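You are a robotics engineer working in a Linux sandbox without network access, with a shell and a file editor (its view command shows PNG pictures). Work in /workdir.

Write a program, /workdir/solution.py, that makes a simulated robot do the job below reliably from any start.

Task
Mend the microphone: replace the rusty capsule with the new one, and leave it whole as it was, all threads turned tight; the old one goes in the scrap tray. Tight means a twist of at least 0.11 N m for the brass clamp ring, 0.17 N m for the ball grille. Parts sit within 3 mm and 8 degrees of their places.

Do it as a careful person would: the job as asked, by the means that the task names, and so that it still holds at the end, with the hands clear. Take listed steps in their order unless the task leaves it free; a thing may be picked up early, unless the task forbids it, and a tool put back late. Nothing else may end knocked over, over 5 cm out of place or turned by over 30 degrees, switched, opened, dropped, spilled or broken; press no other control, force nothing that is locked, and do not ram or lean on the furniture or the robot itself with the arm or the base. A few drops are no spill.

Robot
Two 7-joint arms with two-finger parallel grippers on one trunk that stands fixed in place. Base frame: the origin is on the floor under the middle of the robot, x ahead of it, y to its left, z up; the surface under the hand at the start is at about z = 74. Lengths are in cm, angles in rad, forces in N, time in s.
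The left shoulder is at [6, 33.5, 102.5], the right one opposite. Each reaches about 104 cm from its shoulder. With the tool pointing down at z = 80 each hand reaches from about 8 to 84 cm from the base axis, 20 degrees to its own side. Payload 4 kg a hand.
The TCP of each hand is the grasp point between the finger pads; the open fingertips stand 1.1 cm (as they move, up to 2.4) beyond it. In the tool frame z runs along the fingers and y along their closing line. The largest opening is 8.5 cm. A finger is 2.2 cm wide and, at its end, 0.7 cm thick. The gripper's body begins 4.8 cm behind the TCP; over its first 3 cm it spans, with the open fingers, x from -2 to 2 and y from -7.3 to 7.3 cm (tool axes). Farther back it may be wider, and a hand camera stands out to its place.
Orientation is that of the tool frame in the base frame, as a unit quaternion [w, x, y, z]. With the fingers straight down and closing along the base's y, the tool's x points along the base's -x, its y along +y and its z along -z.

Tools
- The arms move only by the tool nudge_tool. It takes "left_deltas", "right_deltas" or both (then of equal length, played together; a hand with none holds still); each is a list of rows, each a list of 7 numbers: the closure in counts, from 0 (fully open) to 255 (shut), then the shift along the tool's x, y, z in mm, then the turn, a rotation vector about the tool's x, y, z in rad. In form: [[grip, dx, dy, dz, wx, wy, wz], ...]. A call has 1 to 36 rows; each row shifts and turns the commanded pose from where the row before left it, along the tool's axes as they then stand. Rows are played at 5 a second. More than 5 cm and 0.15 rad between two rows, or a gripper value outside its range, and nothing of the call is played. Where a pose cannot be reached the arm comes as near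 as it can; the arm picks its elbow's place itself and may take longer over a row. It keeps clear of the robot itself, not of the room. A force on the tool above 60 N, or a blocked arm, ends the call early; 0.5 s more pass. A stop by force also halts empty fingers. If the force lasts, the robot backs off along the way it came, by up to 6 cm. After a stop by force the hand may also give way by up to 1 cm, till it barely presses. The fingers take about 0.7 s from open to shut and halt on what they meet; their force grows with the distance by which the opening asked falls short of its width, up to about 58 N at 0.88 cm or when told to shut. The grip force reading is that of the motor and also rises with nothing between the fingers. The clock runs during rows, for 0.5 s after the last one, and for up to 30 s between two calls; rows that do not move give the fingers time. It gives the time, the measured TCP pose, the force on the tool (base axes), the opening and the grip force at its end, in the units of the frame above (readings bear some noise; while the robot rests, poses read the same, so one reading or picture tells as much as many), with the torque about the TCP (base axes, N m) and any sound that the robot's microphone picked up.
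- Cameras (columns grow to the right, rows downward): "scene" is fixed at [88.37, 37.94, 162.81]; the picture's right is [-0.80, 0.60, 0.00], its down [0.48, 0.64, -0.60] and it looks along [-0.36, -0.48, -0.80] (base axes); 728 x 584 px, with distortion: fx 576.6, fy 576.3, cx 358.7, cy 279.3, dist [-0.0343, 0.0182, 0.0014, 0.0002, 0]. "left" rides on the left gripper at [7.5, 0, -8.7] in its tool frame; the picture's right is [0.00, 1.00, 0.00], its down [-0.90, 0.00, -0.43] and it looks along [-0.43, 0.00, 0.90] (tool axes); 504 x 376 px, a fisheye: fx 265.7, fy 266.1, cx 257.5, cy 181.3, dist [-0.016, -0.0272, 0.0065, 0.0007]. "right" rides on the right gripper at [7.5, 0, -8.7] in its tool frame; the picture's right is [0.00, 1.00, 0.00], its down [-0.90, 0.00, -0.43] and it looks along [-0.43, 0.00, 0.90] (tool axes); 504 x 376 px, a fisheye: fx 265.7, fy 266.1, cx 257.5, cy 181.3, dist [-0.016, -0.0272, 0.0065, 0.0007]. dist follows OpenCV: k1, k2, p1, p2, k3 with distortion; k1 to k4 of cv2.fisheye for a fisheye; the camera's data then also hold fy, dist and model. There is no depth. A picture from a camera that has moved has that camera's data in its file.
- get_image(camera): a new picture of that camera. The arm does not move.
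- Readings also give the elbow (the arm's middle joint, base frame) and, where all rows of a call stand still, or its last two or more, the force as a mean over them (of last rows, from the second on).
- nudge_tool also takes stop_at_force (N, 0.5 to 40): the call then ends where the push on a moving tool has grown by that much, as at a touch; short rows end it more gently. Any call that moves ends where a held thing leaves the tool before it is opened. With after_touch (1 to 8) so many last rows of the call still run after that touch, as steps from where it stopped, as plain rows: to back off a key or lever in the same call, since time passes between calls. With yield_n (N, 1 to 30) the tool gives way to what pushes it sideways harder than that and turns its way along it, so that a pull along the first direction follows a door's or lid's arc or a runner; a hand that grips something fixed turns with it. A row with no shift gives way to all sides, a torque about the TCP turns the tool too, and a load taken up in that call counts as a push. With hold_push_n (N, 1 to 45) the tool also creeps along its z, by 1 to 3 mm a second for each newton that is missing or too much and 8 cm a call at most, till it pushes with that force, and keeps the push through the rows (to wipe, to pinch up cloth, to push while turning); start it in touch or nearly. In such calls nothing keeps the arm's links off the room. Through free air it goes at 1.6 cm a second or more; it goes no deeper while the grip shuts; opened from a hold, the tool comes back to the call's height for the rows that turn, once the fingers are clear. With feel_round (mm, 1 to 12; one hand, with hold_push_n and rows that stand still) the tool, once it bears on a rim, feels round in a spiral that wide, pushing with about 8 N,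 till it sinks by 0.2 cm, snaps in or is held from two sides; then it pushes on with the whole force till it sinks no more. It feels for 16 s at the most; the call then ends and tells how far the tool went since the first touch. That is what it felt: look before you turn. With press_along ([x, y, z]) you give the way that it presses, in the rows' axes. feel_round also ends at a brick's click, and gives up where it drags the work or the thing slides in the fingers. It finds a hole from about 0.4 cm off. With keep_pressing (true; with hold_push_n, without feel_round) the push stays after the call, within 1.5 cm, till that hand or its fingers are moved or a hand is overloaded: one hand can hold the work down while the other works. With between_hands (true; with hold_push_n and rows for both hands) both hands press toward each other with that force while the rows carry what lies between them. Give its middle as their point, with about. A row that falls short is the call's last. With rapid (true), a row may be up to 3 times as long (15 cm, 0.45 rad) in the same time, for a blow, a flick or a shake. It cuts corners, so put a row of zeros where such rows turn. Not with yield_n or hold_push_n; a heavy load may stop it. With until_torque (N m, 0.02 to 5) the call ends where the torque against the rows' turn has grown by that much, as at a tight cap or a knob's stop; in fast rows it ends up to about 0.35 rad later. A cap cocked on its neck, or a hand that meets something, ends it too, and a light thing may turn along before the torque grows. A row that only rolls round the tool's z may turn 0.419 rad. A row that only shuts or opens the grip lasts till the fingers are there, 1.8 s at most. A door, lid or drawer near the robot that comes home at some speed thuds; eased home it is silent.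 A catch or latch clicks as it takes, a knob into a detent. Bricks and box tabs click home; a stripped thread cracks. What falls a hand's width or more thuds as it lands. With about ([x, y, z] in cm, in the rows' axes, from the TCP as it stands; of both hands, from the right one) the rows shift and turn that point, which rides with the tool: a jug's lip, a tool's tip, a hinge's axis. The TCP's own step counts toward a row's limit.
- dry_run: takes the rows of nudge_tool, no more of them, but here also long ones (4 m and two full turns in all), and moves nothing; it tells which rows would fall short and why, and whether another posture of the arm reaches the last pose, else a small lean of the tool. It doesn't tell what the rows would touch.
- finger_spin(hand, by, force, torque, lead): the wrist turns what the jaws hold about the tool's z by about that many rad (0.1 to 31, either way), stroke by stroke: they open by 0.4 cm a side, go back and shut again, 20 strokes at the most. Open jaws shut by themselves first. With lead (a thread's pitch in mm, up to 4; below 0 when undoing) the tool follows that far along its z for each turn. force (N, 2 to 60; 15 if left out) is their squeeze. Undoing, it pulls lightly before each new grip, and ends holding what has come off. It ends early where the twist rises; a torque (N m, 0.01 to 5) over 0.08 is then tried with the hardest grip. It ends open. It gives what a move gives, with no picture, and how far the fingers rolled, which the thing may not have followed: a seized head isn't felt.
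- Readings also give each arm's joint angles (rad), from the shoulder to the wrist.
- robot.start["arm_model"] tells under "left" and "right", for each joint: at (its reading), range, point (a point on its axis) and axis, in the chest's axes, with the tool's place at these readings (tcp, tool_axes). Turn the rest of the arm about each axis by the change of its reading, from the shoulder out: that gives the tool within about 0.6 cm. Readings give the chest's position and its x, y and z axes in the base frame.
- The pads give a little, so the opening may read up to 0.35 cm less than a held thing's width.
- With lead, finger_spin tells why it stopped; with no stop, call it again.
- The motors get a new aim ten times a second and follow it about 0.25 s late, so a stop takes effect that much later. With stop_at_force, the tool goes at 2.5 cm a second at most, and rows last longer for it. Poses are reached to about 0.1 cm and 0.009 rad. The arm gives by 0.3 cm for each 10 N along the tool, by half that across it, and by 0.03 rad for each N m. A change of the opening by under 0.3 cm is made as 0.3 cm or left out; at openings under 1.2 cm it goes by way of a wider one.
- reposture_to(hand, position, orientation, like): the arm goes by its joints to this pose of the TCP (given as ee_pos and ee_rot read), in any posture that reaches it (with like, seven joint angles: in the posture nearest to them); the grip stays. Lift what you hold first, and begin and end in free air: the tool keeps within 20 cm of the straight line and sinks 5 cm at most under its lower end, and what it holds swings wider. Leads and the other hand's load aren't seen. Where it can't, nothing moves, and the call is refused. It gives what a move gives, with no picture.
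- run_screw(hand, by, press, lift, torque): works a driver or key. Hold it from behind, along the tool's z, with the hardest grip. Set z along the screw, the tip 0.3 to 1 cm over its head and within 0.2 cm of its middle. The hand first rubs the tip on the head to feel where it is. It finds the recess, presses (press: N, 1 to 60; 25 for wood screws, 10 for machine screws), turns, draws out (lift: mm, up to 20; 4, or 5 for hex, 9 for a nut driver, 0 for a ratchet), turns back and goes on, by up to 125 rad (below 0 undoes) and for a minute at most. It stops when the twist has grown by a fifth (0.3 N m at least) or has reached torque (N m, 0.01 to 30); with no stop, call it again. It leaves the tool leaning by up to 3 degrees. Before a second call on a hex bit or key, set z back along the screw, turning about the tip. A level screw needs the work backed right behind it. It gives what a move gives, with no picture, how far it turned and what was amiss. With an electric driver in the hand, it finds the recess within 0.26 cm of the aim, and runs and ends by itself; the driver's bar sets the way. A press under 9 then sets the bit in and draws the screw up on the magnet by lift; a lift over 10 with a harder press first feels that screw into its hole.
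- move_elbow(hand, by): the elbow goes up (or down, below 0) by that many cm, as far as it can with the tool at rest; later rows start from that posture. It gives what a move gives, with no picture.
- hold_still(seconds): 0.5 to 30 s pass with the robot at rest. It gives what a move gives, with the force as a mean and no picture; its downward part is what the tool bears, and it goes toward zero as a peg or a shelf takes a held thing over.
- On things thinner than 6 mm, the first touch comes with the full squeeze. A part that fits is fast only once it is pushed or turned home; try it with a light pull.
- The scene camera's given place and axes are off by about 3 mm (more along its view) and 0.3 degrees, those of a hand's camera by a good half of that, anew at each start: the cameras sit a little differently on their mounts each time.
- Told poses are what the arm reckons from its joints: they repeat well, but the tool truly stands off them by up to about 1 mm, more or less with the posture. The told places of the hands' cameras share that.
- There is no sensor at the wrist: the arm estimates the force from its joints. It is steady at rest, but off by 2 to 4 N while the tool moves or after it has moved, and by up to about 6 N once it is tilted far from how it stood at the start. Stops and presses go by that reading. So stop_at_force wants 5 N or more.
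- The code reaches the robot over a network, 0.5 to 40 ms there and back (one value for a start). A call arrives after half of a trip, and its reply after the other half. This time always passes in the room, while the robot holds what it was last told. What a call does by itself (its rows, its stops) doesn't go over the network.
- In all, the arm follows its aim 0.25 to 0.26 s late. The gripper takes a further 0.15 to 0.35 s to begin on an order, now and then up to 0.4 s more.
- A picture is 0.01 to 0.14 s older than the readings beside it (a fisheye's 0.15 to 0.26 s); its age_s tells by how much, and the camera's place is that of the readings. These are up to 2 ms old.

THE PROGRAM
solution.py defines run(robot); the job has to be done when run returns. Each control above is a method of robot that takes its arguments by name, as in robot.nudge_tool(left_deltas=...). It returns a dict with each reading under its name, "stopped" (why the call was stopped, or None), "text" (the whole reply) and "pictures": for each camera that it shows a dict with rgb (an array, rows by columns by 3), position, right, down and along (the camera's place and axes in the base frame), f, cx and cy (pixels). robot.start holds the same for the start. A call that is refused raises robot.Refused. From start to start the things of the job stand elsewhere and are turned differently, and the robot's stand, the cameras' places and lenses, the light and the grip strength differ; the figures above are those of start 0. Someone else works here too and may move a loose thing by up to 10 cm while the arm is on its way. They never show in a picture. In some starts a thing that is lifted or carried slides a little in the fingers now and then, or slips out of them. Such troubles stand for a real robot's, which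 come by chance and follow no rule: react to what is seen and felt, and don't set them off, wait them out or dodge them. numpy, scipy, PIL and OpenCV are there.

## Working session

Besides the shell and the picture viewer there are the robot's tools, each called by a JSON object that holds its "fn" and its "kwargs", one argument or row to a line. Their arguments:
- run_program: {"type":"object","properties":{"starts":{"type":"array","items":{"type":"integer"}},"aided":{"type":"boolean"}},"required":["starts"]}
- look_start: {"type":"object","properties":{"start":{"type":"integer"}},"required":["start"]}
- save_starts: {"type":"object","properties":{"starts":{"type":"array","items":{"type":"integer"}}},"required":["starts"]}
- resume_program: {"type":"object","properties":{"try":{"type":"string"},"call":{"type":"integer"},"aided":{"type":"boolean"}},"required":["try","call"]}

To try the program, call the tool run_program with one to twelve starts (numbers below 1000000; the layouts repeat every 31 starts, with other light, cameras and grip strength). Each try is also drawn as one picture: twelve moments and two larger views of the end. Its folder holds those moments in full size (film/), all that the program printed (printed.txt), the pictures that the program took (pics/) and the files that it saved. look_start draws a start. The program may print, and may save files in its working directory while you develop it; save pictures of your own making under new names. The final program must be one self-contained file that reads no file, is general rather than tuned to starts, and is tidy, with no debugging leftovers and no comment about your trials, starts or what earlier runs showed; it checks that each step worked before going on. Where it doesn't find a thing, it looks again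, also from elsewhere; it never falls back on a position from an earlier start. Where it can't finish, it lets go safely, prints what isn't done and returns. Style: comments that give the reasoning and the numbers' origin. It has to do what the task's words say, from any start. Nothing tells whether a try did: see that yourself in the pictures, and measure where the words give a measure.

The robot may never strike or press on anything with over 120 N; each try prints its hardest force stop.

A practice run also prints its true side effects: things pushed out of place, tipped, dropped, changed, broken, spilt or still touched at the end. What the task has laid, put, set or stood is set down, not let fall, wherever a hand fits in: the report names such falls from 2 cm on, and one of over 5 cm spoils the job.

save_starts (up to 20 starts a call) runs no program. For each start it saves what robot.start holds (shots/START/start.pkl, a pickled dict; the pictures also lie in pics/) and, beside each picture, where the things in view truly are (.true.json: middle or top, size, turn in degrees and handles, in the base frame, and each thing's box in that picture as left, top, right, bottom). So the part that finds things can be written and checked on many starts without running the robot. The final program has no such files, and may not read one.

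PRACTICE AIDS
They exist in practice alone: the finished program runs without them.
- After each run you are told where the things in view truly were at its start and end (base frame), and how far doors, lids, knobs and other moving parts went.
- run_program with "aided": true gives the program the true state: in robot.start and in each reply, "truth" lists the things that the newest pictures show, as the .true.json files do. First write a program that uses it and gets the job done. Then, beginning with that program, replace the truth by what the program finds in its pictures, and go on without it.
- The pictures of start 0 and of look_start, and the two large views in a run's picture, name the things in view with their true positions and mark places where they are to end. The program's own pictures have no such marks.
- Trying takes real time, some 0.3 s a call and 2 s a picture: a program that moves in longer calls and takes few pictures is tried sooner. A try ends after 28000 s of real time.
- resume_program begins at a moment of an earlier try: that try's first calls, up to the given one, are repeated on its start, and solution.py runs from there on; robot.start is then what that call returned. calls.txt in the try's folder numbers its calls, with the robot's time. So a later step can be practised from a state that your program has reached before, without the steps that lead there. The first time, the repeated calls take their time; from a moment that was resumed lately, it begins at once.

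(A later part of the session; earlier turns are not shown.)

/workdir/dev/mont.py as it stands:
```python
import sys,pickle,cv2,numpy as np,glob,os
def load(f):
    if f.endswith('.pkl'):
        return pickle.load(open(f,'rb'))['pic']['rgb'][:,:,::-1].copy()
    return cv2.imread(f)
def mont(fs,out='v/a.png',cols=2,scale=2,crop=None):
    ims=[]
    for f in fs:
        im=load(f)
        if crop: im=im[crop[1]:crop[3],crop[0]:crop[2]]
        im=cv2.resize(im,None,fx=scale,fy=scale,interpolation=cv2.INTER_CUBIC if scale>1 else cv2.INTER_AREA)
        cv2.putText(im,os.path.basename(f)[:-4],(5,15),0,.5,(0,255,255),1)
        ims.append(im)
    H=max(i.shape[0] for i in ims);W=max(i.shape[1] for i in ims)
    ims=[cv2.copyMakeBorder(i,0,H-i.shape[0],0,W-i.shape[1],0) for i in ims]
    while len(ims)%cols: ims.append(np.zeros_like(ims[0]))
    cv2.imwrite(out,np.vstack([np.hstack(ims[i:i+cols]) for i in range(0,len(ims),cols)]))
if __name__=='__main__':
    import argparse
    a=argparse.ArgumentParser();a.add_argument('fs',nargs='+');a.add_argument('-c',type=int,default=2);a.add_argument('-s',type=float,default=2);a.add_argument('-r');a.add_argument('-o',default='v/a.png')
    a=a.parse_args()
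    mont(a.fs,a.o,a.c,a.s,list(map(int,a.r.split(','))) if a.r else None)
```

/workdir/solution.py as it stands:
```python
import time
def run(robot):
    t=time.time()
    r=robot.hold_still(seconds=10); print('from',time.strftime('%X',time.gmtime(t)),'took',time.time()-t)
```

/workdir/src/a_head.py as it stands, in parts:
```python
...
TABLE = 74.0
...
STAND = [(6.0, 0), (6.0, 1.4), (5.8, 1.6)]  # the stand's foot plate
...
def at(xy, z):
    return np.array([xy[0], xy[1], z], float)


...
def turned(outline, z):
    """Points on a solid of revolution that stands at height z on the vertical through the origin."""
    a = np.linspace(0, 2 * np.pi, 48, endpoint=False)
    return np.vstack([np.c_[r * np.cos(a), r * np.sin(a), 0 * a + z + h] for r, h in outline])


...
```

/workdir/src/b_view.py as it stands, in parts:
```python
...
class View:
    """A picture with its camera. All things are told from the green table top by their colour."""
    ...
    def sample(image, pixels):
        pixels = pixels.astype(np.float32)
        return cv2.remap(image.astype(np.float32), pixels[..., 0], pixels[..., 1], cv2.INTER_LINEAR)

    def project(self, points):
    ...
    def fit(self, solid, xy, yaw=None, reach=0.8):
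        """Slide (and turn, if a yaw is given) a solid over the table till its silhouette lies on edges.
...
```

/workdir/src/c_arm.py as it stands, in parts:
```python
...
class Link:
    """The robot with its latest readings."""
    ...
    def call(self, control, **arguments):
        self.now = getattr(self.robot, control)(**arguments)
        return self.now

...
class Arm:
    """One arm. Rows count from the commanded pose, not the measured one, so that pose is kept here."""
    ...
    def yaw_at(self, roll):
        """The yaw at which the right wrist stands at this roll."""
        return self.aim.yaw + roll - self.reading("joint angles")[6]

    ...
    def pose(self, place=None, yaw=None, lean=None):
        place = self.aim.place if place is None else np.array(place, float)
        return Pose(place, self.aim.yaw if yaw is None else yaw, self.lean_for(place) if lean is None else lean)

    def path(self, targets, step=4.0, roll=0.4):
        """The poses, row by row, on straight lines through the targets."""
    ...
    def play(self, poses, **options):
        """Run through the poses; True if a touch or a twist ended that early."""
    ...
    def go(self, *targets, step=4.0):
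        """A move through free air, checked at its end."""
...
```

```bash
cd /workdir
R=runs/019_start0; python3 dev/mont.py $R/p018.pkl $R/p052.pkl $R/p067.pkl $R/p095.pkl $R/p021.pkl $R/p055.pkl $R/p070.pkl $R/p126.pkl -s 2.4 -c 4 -r 160,60,360,280; python3 - <<'EOF'
import pickle,numpy as np
d=pickle.load(open('/workdir/runs/019_start0/joints.pk','rb'))
for n,w,l,r in d['J']:
    if n in (2,3,5,7,16,20,22,24,26,28,30,34,36,45,50,71,73,75,77,79,88,111,113): print(n,w,r)
print([(j['range']) for j in d['model']['right']['joints']] if 'joints' in d['model']['right'] else d['model']['right'].keys())
EOF
```

```text
2 survey [0.333, 0.777, -0.087, 0.527, 0.066, 1.841, -0.375]
3 survey/overview/travel [0.321, 0.738, -0.093, 0.824, 0.065, 1.581, -0.387]
5 calibrate/travel [0.466, 0.798, -0.091, 1.018, 0.07, 1.33, -0.543]
7 calibrate [0.115, 1.018, -1.108, 0.997, 0.866, 1.536, 2.178]
16 unscrew:grille/travel [0.941, 0.979, 1.216, 1.014, -0.897, 1.62, -0.021]
20 unscrew:grille [0.101, 1.023, -1.147, 0.995, 0.892, 1.557, 2.173]
22 unscrew:grille/straddle:grille/travel [0.902, 0.922, 1.047, 1.012, -0.761, 1.55, -1.408]
24 unscrew:grille [1.004, 1.148, 1.447, 1.117, -1.134, 1.648, -2.71]
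26 unscrew:grille [0.108, 1.019, -1.021, 1.065, 0.824, 1.431, 1.782]
28 unscrew:grille [0.953, 1.009, 1.141, 1.115, -0.885, 1.484, -1.878]
30 unscrew:grille [0.113, 1.009, -1.002, 1.065, 0.805, 1.426, 1.894]
34 unscrew:grille [0.96, 1.026, 1.182, 1.108, -0.913, 1.51, -1.887]
36 unscrew:grille [0.105, 1.028, -1.054, 1.056, 0.848, 1.454, 1.864]
45 park:grille/travel [0.492, 0.974, 0.525, 1.018, -0.454, 1.248, -0.026]
50 take_off:filter/travel [0.74, 0.808, 0.56, 1.005, -0.398, 1.421, -0.269]
71 unscrew:ring/straddle:ring/travel [0.969, 1.047, 1.382, 1.018, -1.026, 1.693, -2.735]
73 unscrew:ring [0.997, 1.117, 1.382, 1.115, -1.079, 1.611, -2.847]
75 unscrew:ring [0.098, 1.047, -1.091, 1.059, 0.883, 1.466, 1.782]
77 unscrew:ring [0.939, 0.997, 1.098, 1.108, -0.85, 1.47, -1.876]
79 unscrew:ring [0.086, 1.061, -1.134, 1.061, 0.916, 1.482, 1.862]
88 park:ring/travel [0.29, 1.126, 0.412, 0.658, -0.374, 1.398, -0.042]
111 scrap [1.079, 1.127, 1.056, 0.651, -0.983, 1.391, -0.522]
113 scrap [1.087, 1.278, 1.021, 0.719, -1.025, 1.283, -0.478]
dict_keys(['at', 'range', 'point', 'axis', 'slides', 'tcp', 'tool_axes'])
```

View /workdir/v/a.png

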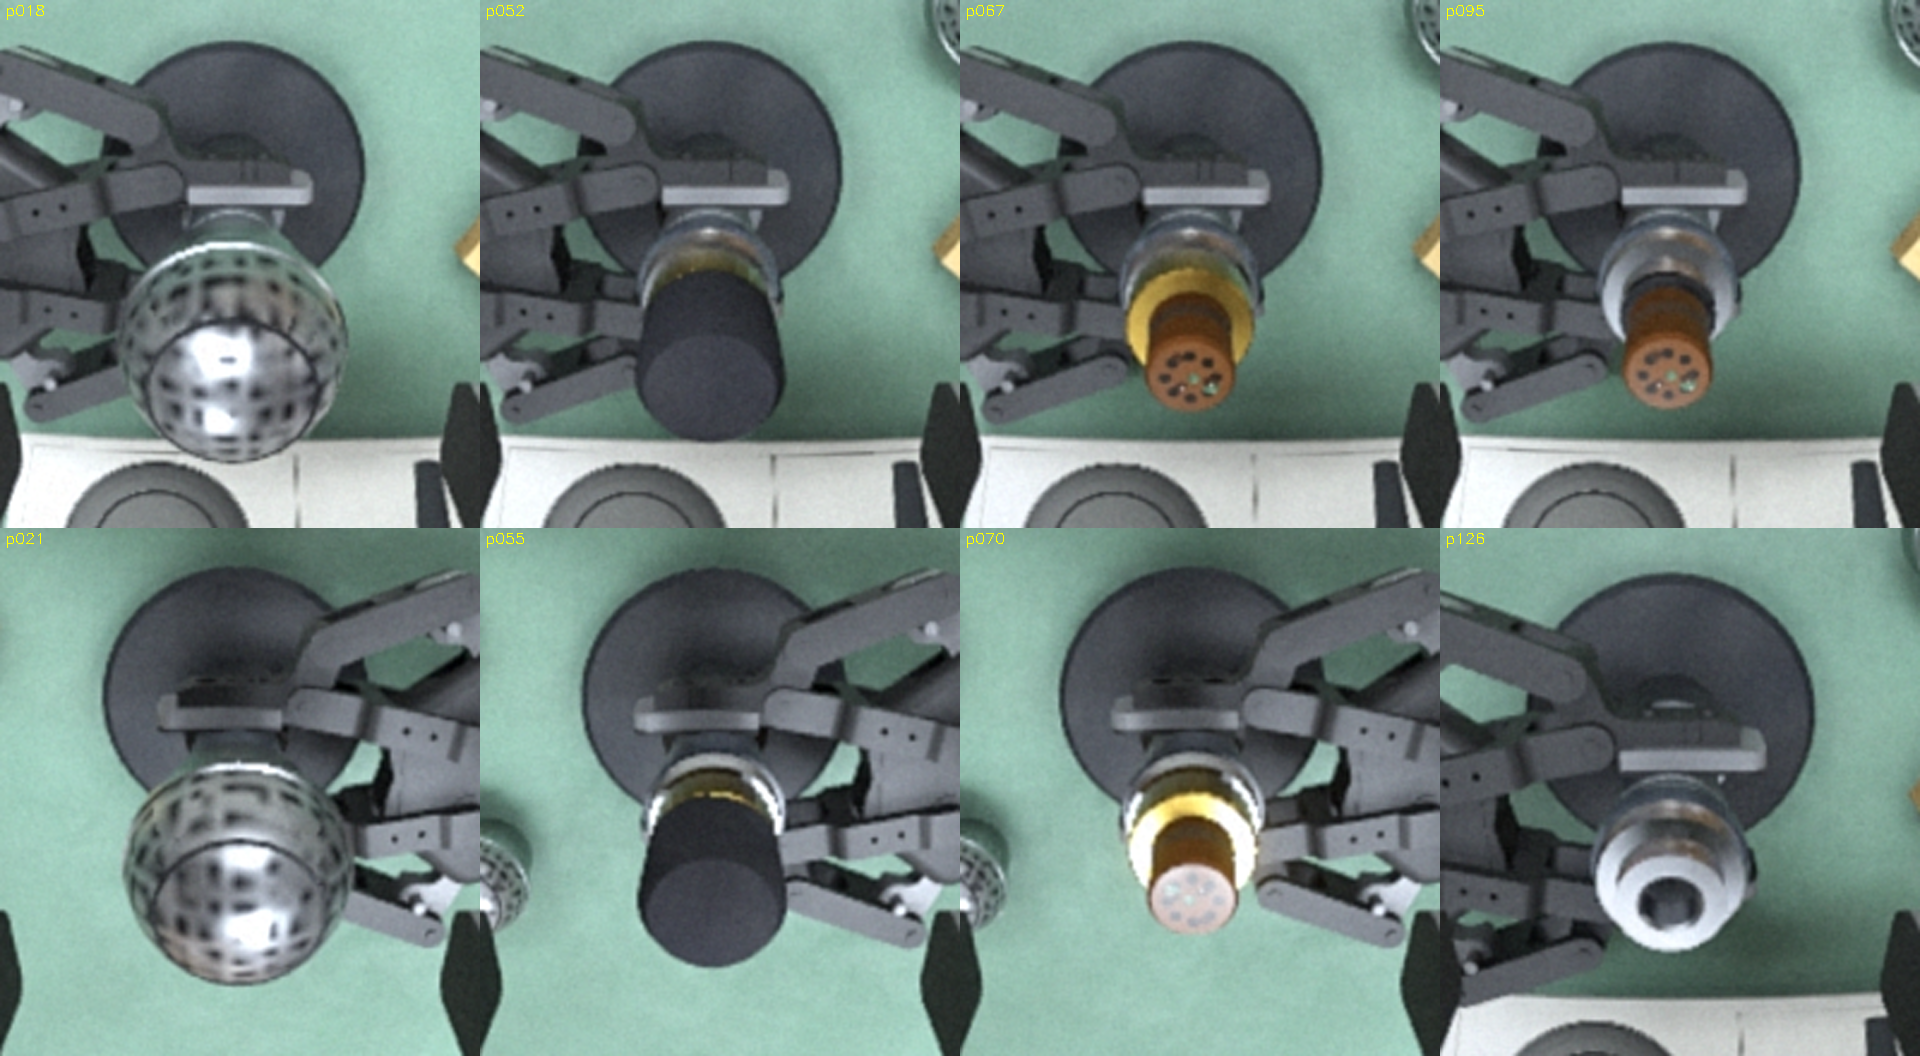

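```bash
cd /workdir && cat src/a_head.py src/c_arm.py > solution.py && cat >> solution.py <<'EOF'

def run(robot):
    link=Link(robot); a=Arm(link,'right')
    a.go(a.pose(at(a.place,112),-np.pi/2)); a.go(a.pose([59,-4,110],-np.pi),a.pose([59,-4,97],-np.pi))
    def p(s):
        global T
        print(s, f"{link.now['clock']-T:.2f}", link.now['right_joint angles'], link.now['right_ee_pos']); T=link.now['clock']
    globals()['T']=link.now['clock']; p('start')
    def roll(to,rate):
        d=a.yaw_at(to)-a.aim.yaw; a.play(a.path([a.aim._replace(yaw=a.aim.yaw+d)],roll=rate)); p(f'roll {d:.2f} at {rate}')
    roll(2.7,.2); roll(-2.7,.24); roll(2.7,.3); roll(-2.7,.2); roll(0,.14)
    link.call('move_elbow',hand='right',by=20); p('elbow')
    r=link.call('finger_spin',hand='right',by=.1) if 0 else None
    a.grip=150.; a.play([a.aim]); p('jaws'); a.grip=110.; a.play([a.aim]); p('jaws')
    a.grip=150.; a.play([a.aim,a.aim._replace(yaw=a.aim.yaw+.1)]); p('jaws+row')
EOF
```

```text
(no output)
```

{"fn": "run_program", "kwargs": {
  "starts": [0],
  "aided": true
}}

```text
start 0: the program ran to its end; ended at 35 s after 11 calls; force stops 0; side effects: none; picture: runs/021_start0/film.png
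truly, at the start (base frame, cm): new capsule middle [55.9, -19.2, 76.7], turned 54.0 degrees; ball grille middle [59.0, -4.0, 89.7], turned 90.0 degrees; scrap tray top [57.3, 21.6, 74.4], turned 82.0 degrees; microphone leaflet middle [33.9, -12.4, 87.3], turned 89.0 degrees; microphone handle middle [59.0, -4.0, 82.0], turned 90.0 degrees; scrap tray middle [57.3, 21.6, 75.2], turned 82.0 degrees
truly, at the end (base frame, cm): new capsule middle [55.9, -19.2, 76.7], turned 54.0 degrees; ball grille middle [59.0, -4.0, 89.7], turned 90.0 degrees; scrap tray top [57.3, 21.6, 74.4], turned 82.0 degrees; microphone handle middle [59.0, -4.0, 82.0], turned 90.0 degrees; service stand middle [59.0, -4.0, 76.8], turned 90.0 degrees; capsule block middle [55.9, -19.2, 74.9], turned 54.0 degrees; microphone leaflet middle [33.9, -12.4, 87.3], turned 89.0 degrees; scrap tray middle [57.3, 21.6, 75.2], turned 82.0 degrees
start 0.00 [0.52, 0.77, 0.049, 0.956, -0.033, 1.417, -0.478] [58.94, -4.04, 96.89]
roll 3.18 at 0.2 3.70 [0.255, 0.848, -0.63, 0.934, 0.461, 1.478, 2.433] [58.92, -4.01, 96.93]
roll -5.13 at 0.24 5.40 [0.745, 0.803, 0.59, 0.976, -0.415, 1.461, -2.222] [58.96, -4.01, 96.92]
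roll 4.92 at 0.3 4.90 [0.127, 0.977, -1.098, 0.937, 0.834, 1.593, 2.039] [58.94, -3.99, 96.87]
roll -4.74 at 0.2 5.30 [0.447, 0.777, -0.124, 0.949, 0.089, 1.419, -2.321] [58.98, -3.96, 96.94]
roll 2.32 at 0.14 3.90 [0.26, 0.845, -0.618, 0.937, 0.454, 1.471, -0.197] [58.98, -3.96, 96.9]
elbow 1.40 [0.367, 0.796, -0.328, 0.944, 0.237, 1.431, -0.086] [58.97, -3.96, 96.91]
jaws 1.50 [0.365, 0.796, -0.328, 0.944, 0.239, 1.431, -0.086] [58.96, -3.95, 96.93]
jaws 1.10 [0.365, 0.796, -0.328, 0.944, 0.239, 1.431, -0.086] [58.97, -3.95, 96.93]
jaws+row 1.30 [0.356, 0.796, -0.351, 0.948, 0.253, 1.431, 0.01] [58.93, -4.0, 96.96]
```

```bash
cd /workdir && cat > dev/circ.py <<'EOF'
# measure circles (r, z) on the head from pairs of opposite views
import pickle,sys
exec(open('src/a_head.py').read()+open('src/b_view.py').read())
from scipy.optimize import minimize
def V(n,run='019_start0'): return View(pickle.load(open(f'runs/{run}/p{n:03d}.pkl','rb'))['pic'])
def strength(v,c,r,z):
    a=np.linspace(0,2*np.pi,90,endpoint=False); d=np.c_[np.cos(a),np.sin(a),0*a]
    P=lambda rr: v.project(at(c,z)+rr*d)[None]
    s=np.sqrt(v.rgb)
    g=np.linalg.norm(v.sample(s,P(r+.03))-v.sample(s,P(r-.03)),axis=2)
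    return np.mean(np.sqrt(g))
def best(v,c,r,z):
    b=None
    for dx in np.arange(-.4,.41,.1):
      for dy in np.arange(-.4,.41,.1):
        for dr in (-.1,0,.1):
            s=strength(v,c+np.array([dx,dy]),r+dr,z)
            if b is None or s>b[0]: b=(s,c[0]+dx,c[1]+dy,r+dr)
    o=minimize(lambda p:-strength(v,p[:2],p[2],z),b[1:],method='Nelder-Mead',options=dict(initial_simplex=np.array(b[1:])+np.r_[np.zeros((1,3)),.04*np.eye(3)]))
    return np.round(o.x,3),round(-o.fun,2)
c=np.array([59.,-4])
for name,ns,r,z in [('grille top',(18,21),1.7,92.4),('filter top',(52,55),1.4,91.8),('cap top',(67,70,95,98),.95,91.1),('hole',(121,126,130),.68,88.4),('neck top',(121,126,130),1.2,88.4),('step',(121,126,130),1.7,87.5),('ring top',(67,70),1.5,89.0)]:
    print(name,[best(V(n),c,r,z) for n in ns])
for n in (6,8,18,21,52,55):
    v=V(n); print(n,v.fit(turned(STAND,TABLE),c))
EOF
python3 dev/circ.py; R=runs/019_start0; python3 dev/mont.py $R/p046.pkl $R/p061.pkl $R/p089.pkl $R/p112.pkl $R/p117.pkl $R/p133.pkl  $R/p019.pkl $R/p068.pkl $R/p121.pkl -s 1.3 -c 3
```

```text
grille top [(array([59.104, -3.857,  1.692]), np.float64(1.48)), (array([58.626, -3.878,  1.713]), np.float64(1.41))]
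filter top [(array([58.972, -3.793,  1.369]), np.float64(1.05)), (array([58.686, -3.996,  1.537]), np.float64(1.38))]
cap top [(array([58.897, -3.693,  0.953]), np.float64(1.0)), (array([58.892, -3.999,  0.892]), np.float64(1.57)), (array([58.917, -3.799,  0.917]), np.float64(1.15)), (array([58.909, -3.999,  0.888]), np.float64(1.59))]
hole [(array([58.944, -3.785,  0.656]), np.float64(1.87)), (array([58.642, -3.798,  0.714]), np.float64(1.9)), (array([58.649, -3.806,  0.718]), np.float64(1.94))]
neck top [(array([58.844, -3.758,  1.277]), np.float64(1.4)), (array([58.624, -3.783,  1.286]), np.float64(1.5)), (array([58.629, -3.788,  1.283]), np.float64(1.51))]
step [(array([58.788, -3.758,  1.771]), np.float64(1.34)), (array([58.588, -3.784,  1.772]), np.float64(1.51)), (array([58.589, -3.796,  1.782]), np.float64(1.51))]
ring top [(array([58.924, -3.759,  1.556]), np.float64(1.08)), (array([58.867, -4.   ,  1.537]), np.float64(1.36))]
6 (array([58.87700984, -3.76142187]), np.float64(0.0), np.float64(0.6666666666666666))
8 (array([58.70683356, -3.92776196]), np.float64(0.0), np.float64(0.7638888888888888))
18 (array([58.98539317, -3.68207974]), np.float64(0.0), np.float64(0.6388888888888888))
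21 (array([58.79851933, -3.89916398]), np.float64(0.0), np.float64(0.625))
52 (array([59.04296633, -3.59201476]), np.float64(0.0), np.float64(0.6805555555555556))
55 (array([58.85340723, -3.94969721]), np.float64(0.0), np.float64(0.6527777777777778))
```

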